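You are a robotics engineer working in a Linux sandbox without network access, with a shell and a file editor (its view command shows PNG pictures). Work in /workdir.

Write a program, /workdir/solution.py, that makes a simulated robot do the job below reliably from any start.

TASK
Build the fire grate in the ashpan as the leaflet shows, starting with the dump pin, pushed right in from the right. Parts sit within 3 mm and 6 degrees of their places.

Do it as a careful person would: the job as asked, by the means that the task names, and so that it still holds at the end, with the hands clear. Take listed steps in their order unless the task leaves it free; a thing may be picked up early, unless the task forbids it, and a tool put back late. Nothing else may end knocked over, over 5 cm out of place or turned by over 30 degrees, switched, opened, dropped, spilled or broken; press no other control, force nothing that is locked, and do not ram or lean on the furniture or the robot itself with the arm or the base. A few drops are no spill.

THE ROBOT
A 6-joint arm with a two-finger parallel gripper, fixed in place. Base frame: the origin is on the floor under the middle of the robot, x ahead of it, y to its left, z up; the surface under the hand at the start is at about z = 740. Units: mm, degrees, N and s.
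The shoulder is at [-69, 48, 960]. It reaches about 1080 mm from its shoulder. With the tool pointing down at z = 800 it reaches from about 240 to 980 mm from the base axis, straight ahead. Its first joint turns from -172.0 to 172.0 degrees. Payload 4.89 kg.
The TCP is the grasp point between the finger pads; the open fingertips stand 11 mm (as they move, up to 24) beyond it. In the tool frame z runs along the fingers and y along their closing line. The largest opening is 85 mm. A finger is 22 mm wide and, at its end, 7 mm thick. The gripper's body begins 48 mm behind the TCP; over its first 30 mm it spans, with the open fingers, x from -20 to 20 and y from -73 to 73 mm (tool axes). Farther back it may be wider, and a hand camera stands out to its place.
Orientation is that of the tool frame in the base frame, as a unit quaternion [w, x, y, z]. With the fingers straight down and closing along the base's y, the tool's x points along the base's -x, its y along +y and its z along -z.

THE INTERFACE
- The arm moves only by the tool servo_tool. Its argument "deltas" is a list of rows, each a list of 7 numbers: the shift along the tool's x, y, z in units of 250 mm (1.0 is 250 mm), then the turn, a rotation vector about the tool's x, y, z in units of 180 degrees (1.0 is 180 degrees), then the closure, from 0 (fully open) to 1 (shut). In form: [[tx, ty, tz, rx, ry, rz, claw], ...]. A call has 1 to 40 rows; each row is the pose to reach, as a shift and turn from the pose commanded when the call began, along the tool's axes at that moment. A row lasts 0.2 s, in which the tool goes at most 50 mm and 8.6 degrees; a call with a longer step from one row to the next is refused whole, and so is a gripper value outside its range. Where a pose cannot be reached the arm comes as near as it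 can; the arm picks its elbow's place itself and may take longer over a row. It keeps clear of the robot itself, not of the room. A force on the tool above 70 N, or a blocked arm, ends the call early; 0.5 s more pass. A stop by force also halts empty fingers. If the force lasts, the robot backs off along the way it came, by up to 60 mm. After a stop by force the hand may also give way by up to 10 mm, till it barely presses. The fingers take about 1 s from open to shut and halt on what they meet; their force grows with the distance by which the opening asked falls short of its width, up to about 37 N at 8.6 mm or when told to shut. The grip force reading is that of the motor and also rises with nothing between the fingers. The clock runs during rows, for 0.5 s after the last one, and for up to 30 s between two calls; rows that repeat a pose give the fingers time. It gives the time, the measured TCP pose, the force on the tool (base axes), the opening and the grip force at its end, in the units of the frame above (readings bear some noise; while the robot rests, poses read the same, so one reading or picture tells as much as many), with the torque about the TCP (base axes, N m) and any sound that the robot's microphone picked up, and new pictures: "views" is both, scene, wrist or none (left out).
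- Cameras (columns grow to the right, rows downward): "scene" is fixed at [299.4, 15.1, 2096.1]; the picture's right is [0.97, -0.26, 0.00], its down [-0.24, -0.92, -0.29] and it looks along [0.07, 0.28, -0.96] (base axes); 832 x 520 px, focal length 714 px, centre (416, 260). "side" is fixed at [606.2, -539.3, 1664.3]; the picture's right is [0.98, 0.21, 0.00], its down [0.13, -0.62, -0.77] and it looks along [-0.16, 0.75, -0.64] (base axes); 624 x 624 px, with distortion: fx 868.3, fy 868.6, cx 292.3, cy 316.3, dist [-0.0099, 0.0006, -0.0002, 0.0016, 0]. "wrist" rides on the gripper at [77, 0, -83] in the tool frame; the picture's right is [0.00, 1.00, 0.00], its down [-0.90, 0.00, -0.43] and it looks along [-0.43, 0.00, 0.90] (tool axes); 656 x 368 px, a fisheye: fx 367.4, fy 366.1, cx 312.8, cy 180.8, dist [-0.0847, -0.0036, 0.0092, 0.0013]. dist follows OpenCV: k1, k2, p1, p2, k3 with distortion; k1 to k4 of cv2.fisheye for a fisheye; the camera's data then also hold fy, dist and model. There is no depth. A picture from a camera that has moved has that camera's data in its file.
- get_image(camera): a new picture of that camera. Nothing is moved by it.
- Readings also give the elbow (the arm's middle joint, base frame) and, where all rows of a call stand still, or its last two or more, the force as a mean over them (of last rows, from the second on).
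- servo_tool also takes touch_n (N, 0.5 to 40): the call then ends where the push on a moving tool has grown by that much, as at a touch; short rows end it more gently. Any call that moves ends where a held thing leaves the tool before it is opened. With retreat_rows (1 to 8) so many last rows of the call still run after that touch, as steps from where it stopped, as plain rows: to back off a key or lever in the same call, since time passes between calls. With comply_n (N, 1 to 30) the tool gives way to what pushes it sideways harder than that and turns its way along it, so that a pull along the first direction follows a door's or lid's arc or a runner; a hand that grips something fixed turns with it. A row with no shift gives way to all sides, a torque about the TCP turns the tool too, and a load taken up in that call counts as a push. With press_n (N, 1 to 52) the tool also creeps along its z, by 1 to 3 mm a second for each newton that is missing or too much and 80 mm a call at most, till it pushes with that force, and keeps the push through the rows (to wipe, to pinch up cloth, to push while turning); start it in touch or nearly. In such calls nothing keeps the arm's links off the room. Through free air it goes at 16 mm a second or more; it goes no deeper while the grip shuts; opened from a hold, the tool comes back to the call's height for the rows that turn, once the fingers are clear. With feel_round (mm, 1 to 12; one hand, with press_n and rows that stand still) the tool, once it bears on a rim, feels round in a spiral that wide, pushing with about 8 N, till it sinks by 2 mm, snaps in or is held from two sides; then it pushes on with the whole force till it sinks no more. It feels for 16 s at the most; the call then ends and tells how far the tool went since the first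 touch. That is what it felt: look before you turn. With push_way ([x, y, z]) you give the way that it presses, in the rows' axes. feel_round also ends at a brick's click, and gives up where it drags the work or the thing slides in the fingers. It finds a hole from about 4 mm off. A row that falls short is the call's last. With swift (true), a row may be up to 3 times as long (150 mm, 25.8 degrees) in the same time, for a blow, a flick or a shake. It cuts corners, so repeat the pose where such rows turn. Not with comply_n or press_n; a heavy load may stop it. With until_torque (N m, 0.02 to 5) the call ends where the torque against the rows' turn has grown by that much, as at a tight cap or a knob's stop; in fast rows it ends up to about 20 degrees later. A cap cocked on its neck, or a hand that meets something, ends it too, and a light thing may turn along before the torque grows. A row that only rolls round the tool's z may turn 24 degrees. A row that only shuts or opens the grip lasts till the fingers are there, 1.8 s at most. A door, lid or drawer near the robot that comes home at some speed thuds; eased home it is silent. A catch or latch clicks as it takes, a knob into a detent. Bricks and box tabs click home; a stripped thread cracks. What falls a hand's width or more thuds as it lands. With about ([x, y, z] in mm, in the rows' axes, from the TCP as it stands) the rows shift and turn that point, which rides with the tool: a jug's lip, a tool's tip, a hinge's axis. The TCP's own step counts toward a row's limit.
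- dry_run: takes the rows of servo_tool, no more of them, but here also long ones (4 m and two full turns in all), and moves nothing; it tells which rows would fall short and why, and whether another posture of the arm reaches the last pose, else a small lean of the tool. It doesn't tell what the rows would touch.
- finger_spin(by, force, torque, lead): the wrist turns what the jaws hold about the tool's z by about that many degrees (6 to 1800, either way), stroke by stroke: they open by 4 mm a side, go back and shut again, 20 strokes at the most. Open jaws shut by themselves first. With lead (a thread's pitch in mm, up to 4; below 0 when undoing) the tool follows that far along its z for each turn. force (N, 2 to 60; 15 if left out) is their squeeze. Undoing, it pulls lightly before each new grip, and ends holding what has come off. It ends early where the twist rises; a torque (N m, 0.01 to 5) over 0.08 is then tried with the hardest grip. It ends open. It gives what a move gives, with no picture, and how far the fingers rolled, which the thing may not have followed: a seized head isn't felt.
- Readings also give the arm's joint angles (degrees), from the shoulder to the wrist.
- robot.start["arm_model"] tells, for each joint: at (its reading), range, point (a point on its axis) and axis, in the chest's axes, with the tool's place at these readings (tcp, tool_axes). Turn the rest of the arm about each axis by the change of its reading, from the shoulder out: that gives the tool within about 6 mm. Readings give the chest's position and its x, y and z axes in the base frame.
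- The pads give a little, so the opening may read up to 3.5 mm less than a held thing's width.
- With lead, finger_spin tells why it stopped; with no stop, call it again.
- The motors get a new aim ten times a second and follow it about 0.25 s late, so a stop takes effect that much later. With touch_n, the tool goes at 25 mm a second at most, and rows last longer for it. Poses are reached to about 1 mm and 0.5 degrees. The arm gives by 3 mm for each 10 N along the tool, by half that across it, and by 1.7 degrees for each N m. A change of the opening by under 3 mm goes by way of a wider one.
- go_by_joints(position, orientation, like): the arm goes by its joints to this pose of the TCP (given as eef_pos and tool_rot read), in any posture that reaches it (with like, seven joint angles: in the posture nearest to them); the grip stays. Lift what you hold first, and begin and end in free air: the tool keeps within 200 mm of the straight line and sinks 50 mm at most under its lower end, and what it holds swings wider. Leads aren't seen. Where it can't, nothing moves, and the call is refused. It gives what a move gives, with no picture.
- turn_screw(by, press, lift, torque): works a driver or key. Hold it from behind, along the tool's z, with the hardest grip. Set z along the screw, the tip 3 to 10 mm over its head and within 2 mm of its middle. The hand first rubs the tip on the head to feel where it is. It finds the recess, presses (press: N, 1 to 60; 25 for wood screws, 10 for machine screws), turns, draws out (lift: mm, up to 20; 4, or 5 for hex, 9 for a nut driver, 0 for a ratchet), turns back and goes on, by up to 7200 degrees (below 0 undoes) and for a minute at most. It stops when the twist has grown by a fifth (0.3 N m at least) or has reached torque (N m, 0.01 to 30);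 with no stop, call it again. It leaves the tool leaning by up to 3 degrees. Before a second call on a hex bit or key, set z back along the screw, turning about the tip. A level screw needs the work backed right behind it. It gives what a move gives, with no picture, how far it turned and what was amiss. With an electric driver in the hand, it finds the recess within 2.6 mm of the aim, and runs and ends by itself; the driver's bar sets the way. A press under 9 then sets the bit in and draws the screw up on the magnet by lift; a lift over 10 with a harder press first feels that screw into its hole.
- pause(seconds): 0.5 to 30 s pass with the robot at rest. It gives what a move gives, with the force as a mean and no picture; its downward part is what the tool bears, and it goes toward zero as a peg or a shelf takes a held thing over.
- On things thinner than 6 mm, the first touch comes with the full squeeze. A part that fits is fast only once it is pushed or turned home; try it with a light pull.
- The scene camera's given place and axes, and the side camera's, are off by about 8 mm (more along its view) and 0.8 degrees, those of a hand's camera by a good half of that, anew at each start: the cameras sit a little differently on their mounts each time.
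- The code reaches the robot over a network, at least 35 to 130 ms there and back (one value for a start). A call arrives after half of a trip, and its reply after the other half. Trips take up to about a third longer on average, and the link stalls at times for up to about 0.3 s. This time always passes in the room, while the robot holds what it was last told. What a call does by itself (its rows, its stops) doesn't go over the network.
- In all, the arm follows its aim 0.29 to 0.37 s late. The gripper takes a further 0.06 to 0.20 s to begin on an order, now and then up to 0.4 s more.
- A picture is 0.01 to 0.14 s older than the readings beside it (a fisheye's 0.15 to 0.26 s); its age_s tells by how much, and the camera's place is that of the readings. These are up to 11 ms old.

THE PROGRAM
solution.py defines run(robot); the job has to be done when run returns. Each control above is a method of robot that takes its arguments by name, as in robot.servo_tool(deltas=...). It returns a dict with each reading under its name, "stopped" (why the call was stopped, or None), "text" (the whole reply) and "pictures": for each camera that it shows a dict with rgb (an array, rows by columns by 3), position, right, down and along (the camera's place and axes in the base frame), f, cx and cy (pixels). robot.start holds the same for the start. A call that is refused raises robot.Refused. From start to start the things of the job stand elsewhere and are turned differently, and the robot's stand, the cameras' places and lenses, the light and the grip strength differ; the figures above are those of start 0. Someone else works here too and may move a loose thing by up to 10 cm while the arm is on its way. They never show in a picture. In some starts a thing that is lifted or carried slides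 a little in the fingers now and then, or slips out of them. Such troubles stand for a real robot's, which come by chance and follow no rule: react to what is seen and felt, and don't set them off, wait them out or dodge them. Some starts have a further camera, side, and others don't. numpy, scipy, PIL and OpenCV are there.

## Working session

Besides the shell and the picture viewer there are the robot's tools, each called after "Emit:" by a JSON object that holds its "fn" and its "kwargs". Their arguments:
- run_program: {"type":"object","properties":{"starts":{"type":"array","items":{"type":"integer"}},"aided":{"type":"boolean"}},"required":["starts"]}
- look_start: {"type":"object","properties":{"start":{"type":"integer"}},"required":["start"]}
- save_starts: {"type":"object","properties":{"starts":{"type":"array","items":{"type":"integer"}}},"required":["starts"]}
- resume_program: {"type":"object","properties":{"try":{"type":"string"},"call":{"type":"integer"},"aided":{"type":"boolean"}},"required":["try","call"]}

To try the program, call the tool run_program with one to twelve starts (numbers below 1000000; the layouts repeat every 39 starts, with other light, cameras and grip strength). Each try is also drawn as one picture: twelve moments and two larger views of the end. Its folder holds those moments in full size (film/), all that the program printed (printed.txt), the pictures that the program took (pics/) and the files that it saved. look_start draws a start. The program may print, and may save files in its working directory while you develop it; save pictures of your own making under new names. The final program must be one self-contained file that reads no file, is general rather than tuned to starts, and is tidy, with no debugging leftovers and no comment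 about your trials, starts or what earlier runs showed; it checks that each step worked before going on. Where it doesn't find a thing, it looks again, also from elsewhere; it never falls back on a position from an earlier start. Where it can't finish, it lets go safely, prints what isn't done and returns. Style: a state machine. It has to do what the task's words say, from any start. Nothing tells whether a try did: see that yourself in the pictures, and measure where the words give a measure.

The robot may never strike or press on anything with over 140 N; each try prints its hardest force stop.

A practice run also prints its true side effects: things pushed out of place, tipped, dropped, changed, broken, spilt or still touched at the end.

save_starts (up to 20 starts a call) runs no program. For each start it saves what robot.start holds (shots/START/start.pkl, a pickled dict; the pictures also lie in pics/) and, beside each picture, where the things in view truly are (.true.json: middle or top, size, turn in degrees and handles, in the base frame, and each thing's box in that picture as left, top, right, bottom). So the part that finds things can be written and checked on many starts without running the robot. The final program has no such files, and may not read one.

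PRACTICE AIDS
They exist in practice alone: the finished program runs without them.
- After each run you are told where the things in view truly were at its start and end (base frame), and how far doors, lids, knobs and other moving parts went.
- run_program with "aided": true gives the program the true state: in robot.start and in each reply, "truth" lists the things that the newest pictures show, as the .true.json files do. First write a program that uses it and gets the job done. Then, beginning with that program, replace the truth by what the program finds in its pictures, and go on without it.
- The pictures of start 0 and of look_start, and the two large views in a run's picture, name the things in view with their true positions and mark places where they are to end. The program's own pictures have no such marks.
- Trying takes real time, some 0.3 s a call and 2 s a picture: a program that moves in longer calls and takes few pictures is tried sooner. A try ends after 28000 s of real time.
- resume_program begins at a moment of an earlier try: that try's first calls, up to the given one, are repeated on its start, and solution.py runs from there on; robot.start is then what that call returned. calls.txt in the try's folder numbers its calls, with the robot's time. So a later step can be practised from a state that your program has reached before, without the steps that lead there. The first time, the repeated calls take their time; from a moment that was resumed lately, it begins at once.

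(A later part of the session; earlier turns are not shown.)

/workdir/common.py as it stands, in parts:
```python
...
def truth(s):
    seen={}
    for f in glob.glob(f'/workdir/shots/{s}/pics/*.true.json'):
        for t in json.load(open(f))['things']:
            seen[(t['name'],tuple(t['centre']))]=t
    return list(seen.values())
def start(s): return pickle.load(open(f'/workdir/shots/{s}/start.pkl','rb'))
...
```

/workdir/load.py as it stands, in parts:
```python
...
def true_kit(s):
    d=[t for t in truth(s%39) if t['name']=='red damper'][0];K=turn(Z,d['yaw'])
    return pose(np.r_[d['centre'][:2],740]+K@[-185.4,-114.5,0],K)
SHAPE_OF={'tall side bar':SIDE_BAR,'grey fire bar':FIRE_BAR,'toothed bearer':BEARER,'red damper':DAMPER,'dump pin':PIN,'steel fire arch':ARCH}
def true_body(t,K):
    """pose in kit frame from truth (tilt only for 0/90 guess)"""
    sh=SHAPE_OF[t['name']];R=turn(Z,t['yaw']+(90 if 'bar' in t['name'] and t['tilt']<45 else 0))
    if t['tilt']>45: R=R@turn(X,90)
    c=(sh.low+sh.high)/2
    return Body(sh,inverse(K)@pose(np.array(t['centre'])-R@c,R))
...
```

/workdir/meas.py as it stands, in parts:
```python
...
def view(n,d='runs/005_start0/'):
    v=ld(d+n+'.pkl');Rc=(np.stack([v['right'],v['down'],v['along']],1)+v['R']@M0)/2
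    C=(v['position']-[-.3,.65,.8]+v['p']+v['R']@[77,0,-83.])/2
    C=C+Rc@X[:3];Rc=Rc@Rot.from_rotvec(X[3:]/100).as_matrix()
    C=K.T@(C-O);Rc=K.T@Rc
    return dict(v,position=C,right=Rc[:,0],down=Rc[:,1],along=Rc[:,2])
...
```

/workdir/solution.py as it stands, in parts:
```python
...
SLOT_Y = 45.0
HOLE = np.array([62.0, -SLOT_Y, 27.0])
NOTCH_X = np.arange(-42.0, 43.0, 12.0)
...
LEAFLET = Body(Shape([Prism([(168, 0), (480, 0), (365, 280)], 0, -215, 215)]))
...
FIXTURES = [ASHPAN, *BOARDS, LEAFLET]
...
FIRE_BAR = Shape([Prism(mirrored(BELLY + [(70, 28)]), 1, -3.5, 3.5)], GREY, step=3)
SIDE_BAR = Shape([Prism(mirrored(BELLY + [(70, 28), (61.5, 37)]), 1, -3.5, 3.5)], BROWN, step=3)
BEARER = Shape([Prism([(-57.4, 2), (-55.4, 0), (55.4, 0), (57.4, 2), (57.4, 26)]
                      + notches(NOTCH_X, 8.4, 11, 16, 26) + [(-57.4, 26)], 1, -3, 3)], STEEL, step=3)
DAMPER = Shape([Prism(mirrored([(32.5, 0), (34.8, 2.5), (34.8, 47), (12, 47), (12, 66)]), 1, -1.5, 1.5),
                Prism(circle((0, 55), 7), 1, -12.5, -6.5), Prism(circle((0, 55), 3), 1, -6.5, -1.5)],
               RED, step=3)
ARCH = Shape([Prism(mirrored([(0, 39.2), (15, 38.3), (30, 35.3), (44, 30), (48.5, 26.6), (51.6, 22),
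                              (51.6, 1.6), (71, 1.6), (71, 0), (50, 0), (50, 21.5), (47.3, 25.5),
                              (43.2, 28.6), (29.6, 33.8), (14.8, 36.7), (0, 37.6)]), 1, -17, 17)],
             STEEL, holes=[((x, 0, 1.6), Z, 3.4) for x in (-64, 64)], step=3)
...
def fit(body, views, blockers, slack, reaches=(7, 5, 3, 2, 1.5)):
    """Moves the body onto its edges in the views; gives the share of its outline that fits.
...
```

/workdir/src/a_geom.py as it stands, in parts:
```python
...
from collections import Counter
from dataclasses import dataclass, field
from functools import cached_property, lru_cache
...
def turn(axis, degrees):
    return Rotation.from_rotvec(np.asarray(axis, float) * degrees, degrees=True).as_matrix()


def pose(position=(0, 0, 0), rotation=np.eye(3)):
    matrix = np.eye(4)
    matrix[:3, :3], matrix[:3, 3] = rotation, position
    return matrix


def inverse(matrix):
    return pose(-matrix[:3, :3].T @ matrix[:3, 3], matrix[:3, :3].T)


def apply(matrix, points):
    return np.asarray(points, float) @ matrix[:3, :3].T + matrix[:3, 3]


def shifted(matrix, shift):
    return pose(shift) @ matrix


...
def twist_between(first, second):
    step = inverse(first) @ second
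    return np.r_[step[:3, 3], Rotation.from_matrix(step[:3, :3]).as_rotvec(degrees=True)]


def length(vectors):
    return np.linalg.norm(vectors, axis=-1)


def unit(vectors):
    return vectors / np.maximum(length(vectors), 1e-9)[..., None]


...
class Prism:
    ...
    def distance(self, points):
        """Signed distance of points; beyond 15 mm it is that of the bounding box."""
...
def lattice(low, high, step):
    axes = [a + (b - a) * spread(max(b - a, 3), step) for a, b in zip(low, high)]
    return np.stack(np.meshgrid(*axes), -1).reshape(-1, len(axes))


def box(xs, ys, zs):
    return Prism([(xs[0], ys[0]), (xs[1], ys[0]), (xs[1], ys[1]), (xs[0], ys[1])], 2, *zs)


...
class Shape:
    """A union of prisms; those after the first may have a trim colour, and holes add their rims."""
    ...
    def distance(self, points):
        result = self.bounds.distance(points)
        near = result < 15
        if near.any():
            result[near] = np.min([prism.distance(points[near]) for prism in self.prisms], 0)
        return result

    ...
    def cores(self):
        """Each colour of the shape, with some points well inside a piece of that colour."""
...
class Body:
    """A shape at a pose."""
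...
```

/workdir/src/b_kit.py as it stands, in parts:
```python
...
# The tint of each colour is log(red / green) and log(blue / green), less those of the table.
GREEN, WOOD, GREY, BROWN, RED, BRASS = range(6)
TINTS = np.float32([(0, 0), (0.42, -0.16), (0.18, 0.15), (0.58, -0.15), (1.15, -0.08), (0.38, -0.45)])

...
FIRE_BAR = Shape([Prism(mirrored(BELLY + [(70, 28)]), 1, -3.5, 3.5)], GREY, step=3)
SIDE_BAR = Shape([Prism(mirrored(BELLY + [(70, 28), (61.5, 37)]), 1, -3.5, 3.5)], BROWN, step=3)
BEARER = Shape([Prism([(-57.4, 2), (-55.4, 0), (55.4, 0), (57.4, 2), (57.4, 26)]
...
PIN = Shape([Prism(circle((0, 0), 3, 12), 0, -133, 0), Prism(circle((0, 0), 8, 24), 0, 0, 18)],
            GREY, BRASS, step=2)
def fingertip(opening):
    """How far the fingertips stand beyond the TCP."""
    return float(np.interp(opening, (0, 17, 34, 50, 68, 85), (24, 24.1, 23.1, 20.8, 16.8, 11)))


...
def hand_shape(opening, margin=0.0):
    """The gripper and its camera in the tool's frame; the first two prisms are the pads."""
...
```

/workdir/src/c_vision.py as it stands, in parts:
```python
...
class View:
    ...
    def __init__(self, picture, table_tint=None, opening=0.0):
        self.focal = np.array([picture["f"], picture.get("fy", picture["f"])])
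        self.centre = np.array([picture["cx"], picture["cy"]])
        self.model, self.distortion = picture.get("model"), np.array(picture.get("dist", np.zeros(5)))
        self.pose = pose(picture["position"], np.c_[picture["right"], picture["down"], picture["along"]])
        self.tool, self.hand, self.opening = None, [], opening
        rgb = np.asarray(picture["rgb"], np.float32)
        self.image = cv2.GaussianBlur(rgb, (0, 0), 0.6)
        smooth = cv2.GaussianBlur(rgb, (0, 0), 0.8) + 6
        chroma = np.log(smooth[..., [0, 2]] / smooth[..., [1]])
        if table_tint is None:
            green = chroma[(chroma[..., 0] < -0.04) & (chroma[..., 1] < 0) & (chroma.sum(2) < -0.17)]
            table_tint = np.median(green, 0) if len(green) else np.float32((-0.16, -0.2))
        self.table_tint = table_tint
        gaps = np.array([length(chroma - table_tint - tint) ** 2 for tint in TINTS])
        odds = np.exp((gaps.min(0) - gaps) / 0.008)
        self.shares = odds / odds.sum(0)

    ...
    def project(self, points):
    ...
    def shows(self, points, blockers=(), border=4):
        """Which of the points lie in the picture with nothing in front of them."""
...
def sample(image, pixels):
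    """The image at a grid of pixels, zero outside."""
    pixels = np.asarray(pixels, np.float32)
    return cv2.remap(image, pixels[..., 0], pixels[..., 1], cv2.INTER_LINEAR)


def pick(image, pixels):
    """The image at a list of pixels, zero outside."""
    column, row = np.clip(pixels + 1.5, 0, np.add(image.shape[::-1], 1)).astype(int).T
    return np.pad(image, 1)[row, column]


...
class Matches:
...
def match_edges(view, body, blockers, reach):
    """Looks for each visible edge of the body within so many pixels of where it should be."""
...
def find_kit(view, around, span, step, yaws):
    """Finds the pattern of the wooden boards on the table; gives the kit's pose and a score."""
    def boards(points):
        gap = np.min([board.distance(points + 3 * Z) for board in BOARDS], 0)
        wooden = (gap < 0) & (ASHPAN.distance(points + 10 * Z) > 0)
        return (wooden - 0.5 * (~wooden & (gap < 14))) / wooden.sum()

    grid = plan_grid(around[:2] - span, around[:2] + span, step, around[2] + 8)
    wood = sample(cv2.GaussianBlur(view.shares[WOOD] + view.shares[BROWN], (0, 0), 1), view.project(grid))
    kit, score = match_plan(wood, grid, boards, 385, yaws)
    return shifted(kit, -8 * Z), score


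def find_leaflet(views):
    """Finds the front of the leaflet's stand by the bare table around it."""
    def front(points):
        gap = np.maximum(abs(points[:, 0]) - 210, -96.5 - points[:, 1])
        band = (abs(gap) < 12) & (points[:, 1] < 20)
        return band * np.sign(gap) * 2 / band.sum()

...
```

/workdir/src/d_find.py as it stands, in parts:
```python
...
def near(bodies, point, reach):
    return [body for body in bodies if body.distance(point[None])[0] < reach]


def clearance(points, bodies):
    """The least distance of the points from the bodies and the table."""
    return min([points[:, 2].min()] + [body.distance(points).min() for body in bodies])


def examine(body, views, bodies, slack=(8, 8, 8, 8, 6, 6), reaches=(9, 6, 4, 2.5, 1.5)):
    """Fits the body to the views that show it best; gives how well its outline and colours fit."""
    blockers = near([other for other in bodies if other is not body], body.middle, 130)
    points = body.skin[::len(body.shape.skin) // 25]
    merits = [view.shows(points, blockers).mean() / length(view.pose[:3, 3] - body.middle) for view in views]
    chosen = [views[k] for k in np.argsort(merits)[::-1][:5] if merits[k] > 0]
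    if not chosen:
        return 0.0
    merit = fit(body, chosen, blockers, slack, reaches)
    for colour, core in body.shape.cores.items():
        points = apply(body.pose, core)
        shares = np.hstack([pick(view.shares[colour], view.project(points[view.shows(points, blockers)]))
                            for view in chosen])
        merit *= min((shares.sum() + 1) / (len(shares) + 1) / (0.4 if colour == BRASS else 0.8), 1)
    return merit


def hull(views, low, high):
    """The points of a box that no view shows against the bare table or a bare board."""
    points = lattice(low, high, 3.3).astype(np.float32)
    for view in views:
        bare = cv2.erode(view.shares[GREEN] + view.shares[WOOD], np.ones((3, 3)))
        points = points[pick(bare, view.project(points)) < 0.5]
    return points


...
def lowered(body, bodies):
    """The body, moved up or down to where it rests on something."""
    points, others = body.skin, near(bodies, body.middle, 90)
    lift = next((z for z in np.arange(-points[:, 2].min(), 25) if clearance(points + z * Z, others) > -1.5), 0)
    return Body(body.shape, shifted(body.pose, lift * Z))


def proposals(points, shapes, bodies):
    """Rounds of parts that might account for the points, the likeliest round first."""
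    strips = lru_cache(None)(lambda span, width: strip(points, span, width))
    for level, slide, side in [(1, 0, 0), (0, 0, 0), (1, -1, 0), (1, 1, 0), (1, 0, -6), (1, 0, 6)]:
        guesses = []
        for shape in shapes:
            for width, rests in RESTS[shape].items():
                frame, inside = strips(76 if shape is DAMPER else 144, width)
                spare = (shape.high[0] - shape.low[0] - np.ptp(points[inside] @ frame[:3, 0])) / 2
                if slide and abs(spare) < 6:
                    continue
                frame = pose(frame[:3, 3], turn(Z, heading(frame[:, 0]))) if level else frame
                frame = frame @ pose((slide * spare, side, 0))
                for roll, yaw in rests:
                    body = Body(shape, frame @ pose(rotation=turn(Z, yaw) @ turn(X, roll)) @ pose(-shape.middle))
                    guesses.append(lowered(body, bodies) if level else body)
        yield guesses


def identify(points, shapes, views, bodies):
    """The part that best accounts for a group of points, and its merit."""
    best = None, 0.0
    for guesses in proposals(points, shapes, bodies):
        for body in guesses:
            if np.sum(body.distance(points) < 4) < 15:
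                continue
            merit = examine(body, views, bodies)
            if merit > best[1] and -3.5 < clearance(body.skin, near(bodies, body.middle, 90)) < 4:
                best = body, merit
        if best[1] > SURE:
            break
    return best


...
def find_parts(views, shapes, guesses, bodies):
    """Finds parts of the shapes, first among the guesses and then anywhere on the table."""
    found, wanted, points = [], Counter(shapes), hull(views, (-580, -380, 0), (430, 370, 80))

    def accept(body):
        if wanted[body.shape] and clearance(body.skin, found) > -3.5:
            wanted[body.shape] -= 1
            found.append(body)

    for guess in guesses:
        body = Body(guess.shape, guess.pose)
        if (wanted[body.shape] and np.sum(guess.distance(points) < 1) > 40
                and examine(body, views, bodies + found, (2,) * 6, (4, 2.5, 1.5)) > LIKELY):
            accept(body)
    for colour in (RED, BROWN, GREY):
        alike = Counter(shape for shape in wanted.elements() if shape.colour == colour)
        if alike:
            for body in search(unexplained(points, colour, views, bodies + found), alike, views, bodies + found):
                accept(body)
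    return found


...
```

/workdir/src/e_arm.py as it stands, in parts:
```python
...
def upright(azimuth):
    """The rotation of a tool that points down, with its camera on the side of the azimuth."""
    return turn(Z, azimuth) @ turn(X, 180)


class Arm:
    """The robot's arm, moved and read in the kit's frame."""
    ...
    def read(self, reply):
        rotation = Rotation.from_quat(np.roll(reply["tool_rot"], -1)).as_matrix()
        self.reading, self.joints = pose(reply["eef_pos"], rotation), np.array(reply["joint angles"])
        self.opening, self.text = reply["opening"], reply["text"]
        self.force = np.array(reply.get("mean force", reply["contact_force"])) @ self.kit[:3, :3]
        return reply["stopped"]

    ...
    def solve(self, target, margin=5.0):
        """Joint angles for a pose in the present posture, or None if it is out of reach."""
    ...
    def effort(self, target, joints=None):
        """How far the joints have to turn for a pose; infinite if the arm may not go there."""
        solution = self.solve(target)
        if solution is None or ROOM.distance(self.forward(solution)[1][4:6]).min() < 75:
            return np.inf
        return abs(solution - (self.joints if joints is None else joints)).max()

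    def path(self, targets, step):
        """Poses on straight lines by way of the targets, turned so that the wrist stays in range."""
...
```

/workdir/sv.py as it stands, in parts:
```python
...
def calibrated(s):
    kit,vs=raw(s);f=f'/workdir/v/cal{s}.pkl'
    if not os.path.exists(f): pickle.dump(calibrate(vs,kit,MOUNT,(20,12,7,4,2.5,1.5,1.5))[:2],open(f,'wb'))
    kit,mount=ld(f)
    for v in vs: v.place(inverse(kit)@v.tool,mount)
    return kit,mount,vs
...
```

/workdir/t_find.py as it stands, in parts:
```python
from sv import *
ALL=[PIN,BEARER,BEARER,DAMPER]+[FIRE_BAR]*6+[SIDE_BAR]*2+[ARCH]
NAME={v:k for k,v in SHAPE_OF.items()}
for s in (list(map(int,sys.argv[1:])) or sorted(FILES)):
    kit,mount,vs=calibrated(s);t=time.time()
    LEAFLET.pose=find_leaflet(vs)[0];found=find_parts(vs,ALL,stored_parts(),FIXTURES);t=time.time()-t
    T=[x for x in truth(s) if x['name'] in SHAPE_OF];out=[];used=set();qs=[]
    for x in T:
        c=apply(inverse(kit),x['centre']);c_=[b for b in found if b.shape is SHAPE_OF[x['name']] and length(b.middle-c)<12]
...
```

View /workdir/v/a.png

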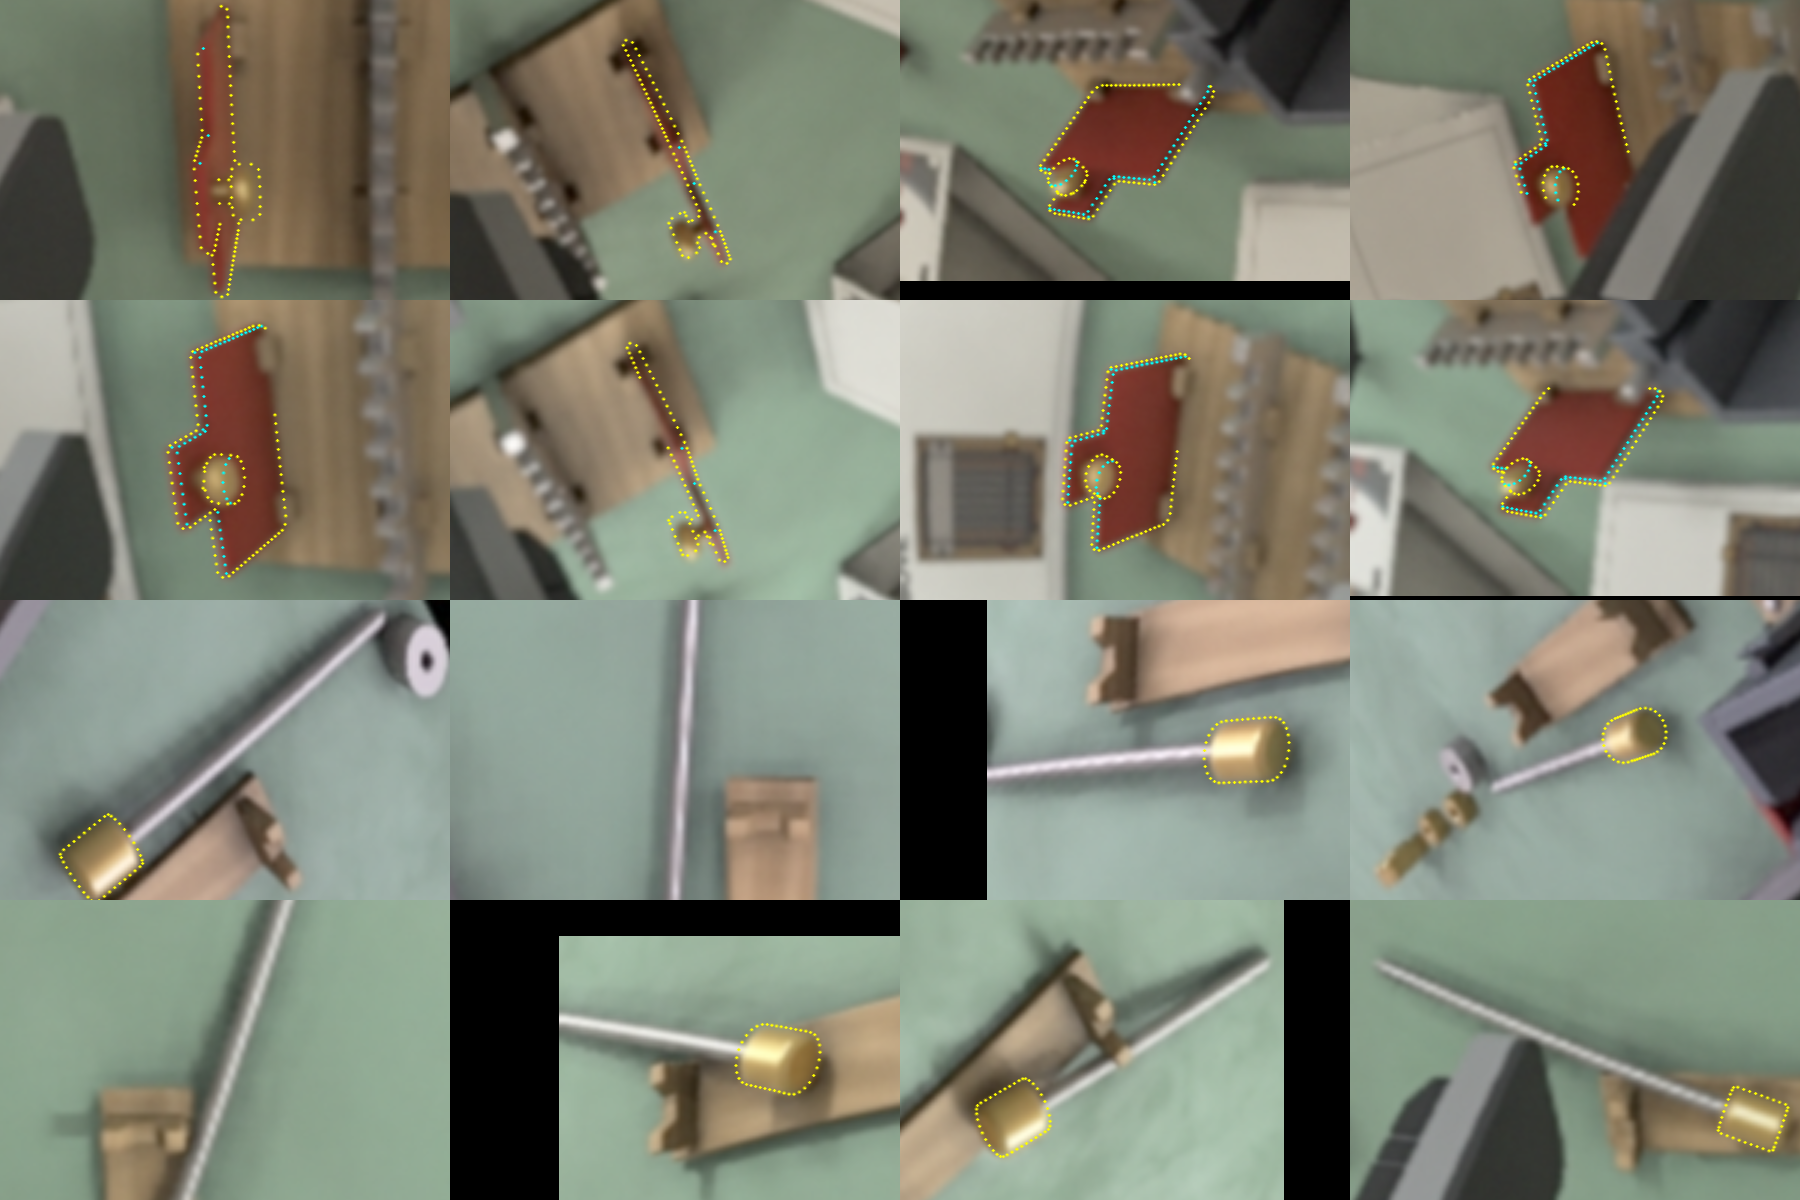

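```bash
cd /workdir; cat > v/m8.py <<'E'
import sys;sys.path.insert(0,'/workdir')
from sv import *
for s in (5,28,0):
    kit,mount,vs=calibrated(s);LEAFLET.pose=find_leaflet(vs)[0]
    b=Body(DAMPER,pose((185,120,6)));q=examine(b,vs,FIXTURES)
    order=np.argsort([-v.shows(b.skin,FIXTURES).mean()/length(v.pose[:3,3]-b.middle) for v in vs])[:5]
    print(s,q,fit(b,[vs[k] for k in order],FIXTURES,(1,)*6,(1.5,)))
    for k in order:
        v=vs[k];m=match_edges(v,b,FIXTURES,1.5);sil=m.silhouette
        print('  ',k,sil.sum(),np.percentile(m.offset[sil],[10,50,90]),np.percentile(m.weight[sil],[10,50,90]),[pick(v.shares[c],v.project(apply(b.pose,p))).mean().round(2) for c,p in b.shape.cores.items()])
E
python3 v/m8.py
```

```text
5 0.3523130957661756 0.5268743012536367
   11 89 [-1.66  0.03  0.94] [0.   0.65 1.  ] [np.float32(0.48), np.float32(0.91)]
   1 97 [-1.39 -0.29  1.05] [0.02 0.05 1.  ] [np.float32(0.15), np.float32(0.84)]
   6 101 [-1.56 -0.31  0.29] [0.02 1.   1.  ] [np.float32(0.68), np.float32(0.6)]
   10 65 [-2.15 -0.62  0.15] [0.03 1.   1.  ] [np.float32(0.7), np.float32(0.86)]Traceback (most recent call last):
  File "/workdir/v/m8.py", line 10, in <module>
    print('  ',k,sil.sum(),np.percentile(m.offset[sil],[10,50,90]),np.percentile(m.weight[sil],[10,50,90]),[pick(v.shares[c],v.project(apply(b.pose,p))).mean().round(2) for c,p in b.shape.cores.items()])
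                           ~~~~~~~~~~~~~^^^^^^^^^^^^^^^^^^^^^^^^^^
    return _quantile_unchecked(
        a, q, axis, out, overwrite_input, method, keepdims, weights)
    return _ureduce(a,
                    func=_quantile_ureduce_func,
    ...<5 lines>...
                    overwrite_input=overwrite_input,
                    method=method)
    r = func(a, **kwargs)
    result = _quantile(arr,
                       quantiles=q,
    ...<2 lines>...
                       out=out,
                       weights=wgt)
    slices_having_nans = np.isnan(arr[-1, ...])
                                  ~~~^^^^^^^^^
IndexError: index -1 is out of bounds for axis 0 with size 0
```

```bash
cd /workdir; python3 - <<'E'
p='/workdir/src/b_kit.py';s=open(p).read()
s=s.replace('''GREEN, WOOD, GREY, BROWN, RED, BRASS = range(6)
TINTS = np.float32([(0, 0), (0.42, -0.16), (0.18, 0.15), (0.58, -0.15), (1.15, -0.08), (0.38, -0.45)])''',
'''# Brown counts as red.
GREEN, WOOD, GREY, BRASS, RED = range(5)
TINTS = np.float32([(0, 0), (0.42, -0.16), (0.18, 0.15), (0.38, -0.45), (0.58, -0.15)])''')
s=s.replace("BROWN, step","RED, step");open(p,'w').write(s)
p='/workdir/src/c_vision.py';s=open(p).read()
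s=s.replace("        gaps = np.array([length(chroma - table_tint - tint) ** 2 for tint in TINTS])\n",
"        chroma = np.minimum(chroma - table_tint, np.float32((0.8, 1)))\n        gaps = np.array([length(chroma - tint) ** 2 for tint in TINTS])\n")
s=s.replace("shares[BROWN]","shares[RED]");open(p,'w').write(s)
p='/workdir/src/d_find.py';s=open(p).read()
s=s.replace("(RED, BROWN, GREY)","(RED, GREY)")
old=s[s.index("    for colour, core in body.shape.cores"):s.index("def hull")]
new='''    for colour, core in body.shape.cores.items():
        points = apply(body.pose, core)
        shares = [pick(view.shares[colour], view.project(points[view.shows(points, blockers)])) for view in chosen]
        means = [share.mean() for share in shares if len(share) > 5] or [1.0]
        merit *= min(np.percentile(means, 60) / (0.5 if colour == BRASS else 0.8), 1)
    return merit


'''
s=s.replace(old,new)
s=s.replace('''def proposals(points, shapes, bodies):''','''def slid_onto_brass(pin, views):
    """The pin, moved along its length to where its head looks most like brass."""
    places = [pin.pose @ pose((slide, 0, 0)) for slide in np.arange(-70, 70, 3.5)]
    heads = np.array([apply(place, PIN.cores[BRASS]) for place in places])
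    brass = sum(sample(view.shares[BRASS], view.project(heads)).mean(1) for view in views)
    return Body(PIN, places[brass.argmax()])


def proposals(points, shapes, views, bodies):''')
s=s.replace("                    guesses.append(lowered(body, bodies) if level else body)",
"                    body = lowered(body, bodies) if level else body\n                    guesses.append(slid_onto_brass(body, views) if shape is PIN else body)")
s=s.replace("in proposals(points, shapes, bodies)","in proposals(points, shapes, views, bodies)")
open(p,'w').write(s)
E
export OMP_NUM_THREADS=1 OPENBLAS_NUM_THREADS=1
(timeout 400 python3 -u t_find.py 0 1 2 3 4 5 6 7 > v/o1.txt 2>&1 &  timeout 400 python3 -u t_find.py 8 9 10 11 22 28 35 > v/o2.txt 2>&1; wait); cat v/o1.txt v/o2.txt | cut -c1-400
```

```text
0 6.1s [0.57 0.69 0.72 0.89] OFF grey fire bar [  28. -190.   15.] [-3.3  8.1 -1.9] tilt 0/0 q 0.79
1 6.1s [0.63 0.72 0.74 0.88] 
2 5.2s [0.69 0.71 0.74 0.91] 
3 5.6s [0.62 0.71 0.73 0.84] 
4 5.8s [0.65 0.7  0.71 0.82] 
5 5.3s [0.57 0.59 0.67 0.84] 
6 5.4s [0.68 0.71 0.71 0.88] 
7 5.0s [0.62 0.65 0.73 0.89] 
8 6.6s [0.61 0.67 0.72 0.87] 
9 5.0s [0.68 0.69 0.72 0.88] 
10 5.4s [0.6  0.65 0.68 0.87] OFF dump pin [ 236. -130.    8.] [ 2.8 -1.1  0.3] tilt 4/4 q 0.75
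11 5.0s [0.63 0.67 0.72 0.91] 
22 7.7s [0.67 0.71 0.74 0.87] 
28 5.5s [0.54 0.6  0.6  0.84] 
35 7.6s [0.67 0.67 0.73 0.87] 
```

```bash
cd /workdir
cat > v/m9.py <<'E'
import sys;sys.path.insert(0,'/workdir')
from load import *
print(Counter(tuple(t['foot_top_z']) for s in range(39) for t in truth(s) if t['name']=='red damper'))
for n in ('toothed bearer','tall side bar','grey fire bar','steel fire arch','dump pin'): print(n,Counter(tuple(t['size']) for s in range(39) for t in truth(s) if t['name']==n))
print(start(0).keys()); print(start(0)['text'][:600])
E
python3 v/m9.py; cat runs/006_start1/printed.txt | head -5; grep -h -i -m3 "mean" runs/00[3-6]*/printed.txt | head
```

```text
Counter({(746.0, 812.0): 39})
toothed bearer Counter({(115.0, 6.0, 26.0): 78})
tall side bar Counter({(7.0, 140.0, 37.0): 78})
grey fire bar Counter({(7.0, 140.0, 28.0): 234})
steel fire arch Counter({(142.0, 34.0, 39.0): 39})
dump pin Counter({(151.0, 16.0, 16.0): 39})
dict_keys(['stopped', 'text', 'clock', 'eef_pos', 'tool_rot', 'contact_force', 'moment', 'opening', 'finger_force', 'joint angles', 'elbow', 'chest position', 'chest axes', 'pictures', 'arm_model'])
clock: 0.0
eef_pos: [79.5, 433.6, 1007.2]
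tool_rot: [0.0, 0.0, 1.0, 0.0]
contact_force: [-1.5, 0.6, 0.6]
moment: [0.0, -0.02, -0.03]
opening: 85.2
finger_force: 0.0
joint angles: [69.5, -7.6, 0.0, 117.3, 109.7, 90.0, 69.5]
elbow: [35.4, -48.5, 1381.5]
chest position: [-0.2, -0.1, 960.0]
chest axes: [[1.0, 0.0, 0.0], [0.0, 1.0, 0.0], [0.0, 0.0, 1.0]]
kit [ 702. -201.  740.] -92.0 0.7326192259788513
travel 4.9 [-0.83 -2.76 -1.3 ] [ 0.16 -0.   -0.06]
pause 6.0 [-0.73 -2.85 -1.2 ] [ 0.16 -0.   -0.06]
pause 7.2 [-0.73 -2.85 -1.3 ] [ 0.16 -0.   -0.06]
pause 8.3 [-0.73 -2.85 -1.2 ] [ 0.16 -0.   -0.06]
mean force: [-0.05, -0.15, -0.05]
mean force: [0.05, 0.03, 0.1]
mean force: [-0.14, -0.27, 0.25]
```

```bash
cd /workdir; cat > src/f_plan.py <<'E'
# ---------------------------------------------------------------------------------- planning

HALF_TURN = pose(rotation=turn(Z, 180))
PIN_RUN = 141.0
CRADLE = np.array([170.0, -105.0, 22.0])
PINCH_TILT = 55.0
# How deep the fingers take each part that stands upright, the best first.
DEPTHS = {PIN: (14,), BEARER: (19, 12, 7), DAMPER: (14.5,), FIRE_BAR: (16, 7), SIDE_BAR: (16, 8), ARCH: (14,)}


@dataclass(eq=False)
class Seat:
    """The place of a part in the finished grate."""
    name: str
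    shape: Shape
    pose: np.ndarray

    @property
    def poses(self):
        return [self.pose] + [self.pose @ HALF_TURN] * (self.shape not in (PIN, DAMPER))

    def holds(self, part):
        middle = pose(self.shape.middle)
        gaps = [twist_between(place @ middle, part.pose @ middle) for place in self.poses]
        return part.shape is self.shape and any(length(gap[:3]) < 2.7 and length(gap[3:]) < 5.5 for gap in gaps)

    def obstacles(self, parts):
        """Those of the parts that lie where this one, or the hand that brings it, has to go."""
        if self.shape is PIN:
            room = Body(Shape([box((-72, 80), (-49, -41), (22, 200)), box((62, 228), (-62, -28), (16, 200))]))
        else:
            room = Body(Shape([box(*zip(self.shape.low + 1, self.shape.high - 1))]), self.pose)
        return [part for part in parts if part.shape is not self.shape and room.distance(part.skin).min() < 0]


SEATS = [Seat("the dump pin", PIN, pose(HOLE)),
         Seat("the front bearer", BEARER, pose((0, -SLOT_Y, 30))),
         Seat("the back bearer", BEARER, pose((0, SLOT_Y, 30))),
         Seat("the damper", DAMPER, pose((0, -79.4, 8))),
         *[Seat(f"the fire bar in notch {k + 1}", FIRE_BAR, pose((NOTCH_X[k], 0, 40), turn(Z, 90)))
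           for k in (1, 3, 6, 2, 5, 4)],
         Seat("the left side bar", SIDE_BAR, pose((NOTCH_X[0], 0, 40), turn(Z, 90))),
         Seat("the right side bar", SIDE_BAR, pose((NOTCH_X[7], 0, 40), turn(Z, 90))),
         Seat("the fire arch", ARCH, pose((0, 50.1, 57.6)))]


@dataclass
class Transfer:
    """How a part is picked up, and where it is put."""
    part: Body
    pick: np.ndarray
    grip: np.ndarray
    width: float
    opening: float
    way_out: np.ndarray
    cost: float
    goal: np.ndarray = None
    drop: float = 0.0
    seat: Seat = None

    @property
    def approach(self):
        return self.pick @ pose(-45 * Z)


def upper_side(part):
    """That one of the part's axes, y or z with either sign, which points up."""
    return max((Z, -Z, Y, -Y), key=lambda side: part.pose[2, :3] @ side)


def unrolled(part):
    """The part; the round pin is first rolled so that its z points up."""
    if part.shape is PIN:
        along = part.pose[:3, 0]
        across = unit(np.cross(Z, along))
        part.pose = pose(part.pose[:3, 3], np.c_[along, across, np.cross(along, across)])
    return part


def hand_gap(tool, opening, bodies):
    """The least distance of the hand from the bodies and the table."""
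    hand = Body(hand_shape(round(opening)), tool)
    points = hand.skin
    gaps = [body.distance(points).min() if body.shape.colour is None else hand.distance(body.skin).min()
            for body in near(bodies, tool[:3, 3], 260)]
    return min([points[:, 2].min()] + gaps)


def way_out(part, bodies):
    """The shift, if any, that the part needs before it can be lifted; None if it is shut in."""
    points, others = part.skin, near(bodies, part.middle, 200)
    limit = min(clearance(points, others), 0) - 1.5
    for slide in (0, 30, -30, 70, -70, 110, -110, 140, -140):
        shift = part.pose[:3, 0] * slide + Z * bool(slide)
        steps = [shift * share for share in (0.2, 0.4, 0.6, 0.8)] + [shift + Z * z for z in (4, 10, 18, 28, 45)]
        if all(clearance(points + step, others) > limit for step in steps):
            return shift
    return None


def holds(part):
    """Ways to grip the part from its upper side: the tool's pose in its frame, a width, a cost."""
    shape, up = part.shape, upper_side(part)
    across, skin = np.cross(X, up), shape.skin
    offsets = {PIN: [14], DAMPER: [0], ARCH: [0]}.get(shape, sorted(range(-72, 73, 9), key=abs))
    for offset in offsets:
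        beneath = skin[abs(skin[:, 0] - offset) < 11]
        if not len(beneath) or np.ptp(beneath[:, 0]) < 7:
            continue
        top = (beneath @ up).max()
        for depth in DEPTHS[shape] if up[2] else (top - (beneath @ up).min() - 1.2, 4.0):
            gripped = beneath[beneath @ up > top - depth] @ across
            width = np.ptp(gripped)
            place = offset * X + (gripped.min() + width / 2) * across + (top - depth + fingertip(width)) * up
            for side in [-1] if shape is PIN else [1, -1]:
                grip = pose(place, np.c_[side * X, side * across, -up])
                yield grip, width, abs(offset) * (shape is not PIN) + 2 * (16 - min(depth, 16))


def picks(part, bodies):
    """Ways to pick the part up with the hand clear of the bodies."""
    shift = way_out(part, bodies)
    if shift is None:
        return
    for grip, width, cost in holds(part):
        pick = part.pose @ grip
        for spare, penalty in ((14, 0), (8, 8), (4, 20)):
            gap = min(hand_gap(pick @ pose(-back * Z), width + spare, bodies) for back in (0, 20))
            if gap > 0.3:
                yield Transfer(part, pick, grip, width, width + spare, shift, cost + penalty + 4 * max(2 - gap, 0))
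                break


def pinches(part, bodies):
    """Ways to grip a part that lies flat on the cradle by its top edge, so that it turns up."""
    top, up = part.pose[:3, 2], part.pose[:3, :3] @ upper_side(part)
    edge = apply(part.pose, part.shape.high[2] * Z)
    along = -np.sin(np.radians(PINCH_TILT)) * top - np.cos(np.radians(PINCH_TILT)) * up
    width = part.shape.high[1] - part.shape.low[1]
    for side in (1, -1):
        rotation = np.c_[side * part.pose[:3, 0], np.cross(along, side * part.pose[:3, 0]), along]
        pick = pose(edge - 5 * top + (9 - fingertip(width)) * along, rotation)
        grip = pose((part.shape.high[2] - 13 + fingertip(width)) * Z, np.c_[side * X, -side * Y, -Z])
        if min(hand_gap(pick @ pose(-back * Z), 32, bodies) for back in (0, 20, 45)) > 0.3:
            yield Transfer(part, pick, grip, width, 32, np.zeros(3), 0)


def on_cradle(part):
    return (abs(upper_side(part)[1]) and length(part.middle - CRADLE) < 16
            and abs(part.pose[0, 0]) > 0.97 and part.pose[1, 2] < 0)


def seatings(transfer, seat, bodies):
    """The transfer, ending in the seat; between two bars, a bar is let go just above its place."""
    depth = transfer.part.shape.high[2] - transfer.grip[2, 3] + fingertip(transfer.width)
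    drops = [0] + [depth + 0.5] * (seat.shape is FIRE_BAR and depth < 8)
    for goal in seat.poses:
        for drop in drops:
            tool = shifted(goal, drop * Z + 4 * X * (seat.shape is PIN)) @ transfer.grip
            if hand_gap(tool, transfer.width + 5, bodies) > 0.3:
                yield replace(transfer, goal=goal, drop=drop, seat=seat)
                break


def cradlings(transfer, bodies):
    """The transfer, ending flat on the cradle's posts with the part's top edge to the front."""
    shape, side = transfer.part.shape, upper_side(transfer.part)[1]
    rotation = np.c_[side * X, side * Z, -Y]
    goal = pose(CRADLE - rotation @ (0, -side * shape.high[1], 17 if shape is not BEARER else 10), rotation)
    if hand_gap(goal @ transfer.grip, transfer.width + 10, bodies) > 0.3 and clearance(apply(goal, shape.skin), bodies) > -1:
        yield replace(transfer, goal=goal)


def parkings(transfer, bodies):
    """The transfer, ending on a free piece of the table with the same side up as in the hand."""
    shape, up = transfer.part.shape, -transfer.grip[:3, 2]
    level = np.array([X, np.cross(up, X), up])
    spots = sorted(lattice((-440, -350), (320, -170), 40), key=lambda spot: length(spot - transfer.part.middle[:2]))
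    count = 0
    for spot, yaw in itertools.product(spots, (0, 90, 180, 270)):
        points = (shape.skin - shape.middle) @ (turn(Z, yaw) @ level).T
        place = np.r_[spot, -points[:, 2].min()]
        if count < 16 and min(body.distance(points[::5] + place).min() for body in bodies + [PINCH_ROOM]) > 32:
            count += 1
            yield replace(transfer, goal=pose(place, turn(Z, yaw) @ level) @ pose(-shape.middle))


PINCH_ROOM = Body(Shape([box((130, 210), (-200, -100), (0, 100))]))


def transfers(part, seat, bodies):
    """All ways to bring the part nearer to the seat, or out of the way if there is none; best first."""
    if on_cradle(part):
        for transfer in pinches(part, bodies):
            yield from parkings(transfer, bodies)
    options = sorted(picks(part, bodies), key=lambda transfer: transfer.cost)
    for transfer in options if seat else []:
        if upper_side(part)[2] > 0:
            yield from seatings(transfer, seat, bodies)
        elif upper_side(part)[1] and abs(transfer.grip[0, 3]) < 30:
            yield from cradlings(transfer, bodies)
    for transfer in options:
        yield from (replace(parking, cost=parking.cost + 100) for parking in parkings(transfer, bodies))


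E
sed -i 's/from dataclasses import dataclass, field/from dataclasses import dataclass, field, replace/' src/a_geom.py
cat > t_plan.py <<'E'
from load import *
NAME={v:k for k,v in SHAPE_OF.items()}
class R:
    def __init__(s,st): s.start=st
for s in (list(map(int,sys.argv[1:])) or range(39)):
    K=true_kit(s);arm=Arm(R(start(s)));arm.kit=K
    arm.joints=arm.solve(pose((0,-100,200),upright(270)),-10)
    parts=[]
    for t in truth(s):
        if t['name'] in SHAPE_OF:
            if t['name']=='dump pin': t=dict(t,tilt=0)
            if t['name']=='red damper': parts.append(Body(DAMPER,pose((185,120,6))));continue
            b=true_body(t,K)
            if t['tilt']>45: b.pose=inverse(K)@pose(t['centre'],turn(Z,t['yaw'])@turn(X,90))@pose(-b.shape.middle)
            parts.append(b)
    out=[];t0=time.time()
    for p in parts:
        bodies=FIXTURES+[o for o in parts if o is not p]
        seat=[x for x in SEATS if x.shape is p.shape][0]
        tr=next((x for x in transfers(p,seat,bodies) if arm.effort(x.pick)<999 and arm.effort(x.goal@x.grip)<999),None)
        if tr is None: out.append('NONE %s %s'%(NAME[p.shape],p.middle.round()))
        elif tr.cost>20 or not tr.seat: out.append('%s %s c%d %s'%(NAME[p.shape][-3:],p.middle.round(),tr.cost,'' if tr.seat else tr.goal[:3,3].round()))
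    print(s,'%.0fs'%(time.time()-t0),len(SEATS[0].obstacles(parts)),len(SEATS[3].obstacles(parts)),'; '.join(out))
E
export OMP_NUM_THREADS=1 OPENBLAS_NUM_THREADS=1; timeout 500 python3 -u t_plan.py 0 1 2 3 22 35
```

```text
Traceback (most recent call last):
  File "/workdir/t_plan.py", line 20, in <module>
    tr=next((x for x in transfers(p,seat,bodies) if arm.effort(x.pick)<999 and arm.effort(x.goal@x.grip)<999),None)
  File "/workdir/t_plan.py", line 20, in <genexpr>
    tr=next((x for x in transfers(p,seat,bodies) if arm.effort(x.pick)<999 and arm.effort(x.goal@x.grip)<999),None)
                        ~~~~~~~~~^^^^^^^^^^^^^^^
  File "/workdir/src/f_plan.py", line 199, in transfers
    yield from seatings(transfer, seat, bodies)
  File "/workdir/src/f_plan.py", line 156, in seatings
    drops = [0] + [depth + 0.5] * (seat.shape is FIRE_BAR and depth < 8)
                  ~~~~~~~~~~~~~~^~~~~~~~~~~~~~~~~~~~~~~~~~~~~~~~~~~~~~~~
TypeError: can't multiply sequence by non-int of type 'numpy.bool'
```

```bash
cd /workdir; python3 - <<'E'
p='/workdir/src/f_plan.py';s=open(p).read()
s=s.replace("drops = [0] + [depth + 0.5] * (seat.shape is FIRE_BAR and depth < 8)","drops = (0, depth + 0.5) if seat.shape is FIRE_BAR and depth < 8 else (0,)")
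open(p,'w').write(s)
E
export OMP_NUM_THREADS=1 OPENBLAS_NUM_THREADS=1; timeout 500 python3 -u t_plan.py 0 1 2 3 22 35
```

```text
0 14s 0 0 bar [ -64. -111.    3.] c38 [170. -88.  26.]; rer [185.  75.  19.] c23 
1 14s 0 0 bar [-83. -52.  14.] c38 ; rer [185.  74.  19.] c21 
2 12s 1 0 rer [185.  75.  19.] c23 ; NONE dump pin [ 195. -144.    8.]
3 14s 1 0 bar [84. 39. 14.] c50 ; rer [185.  74.  19.] c21 ; pin [258. -63.   6.] c108 [ 300. -135.    8.]
22 13s 0 0 bar [-11.  84.  22.] c89 ; rer [185.  75.  19.] c30 
35 14s 1 1 bar [-91.  18.  14.] c23 ; rer [186.  76.  19.] c30 
```

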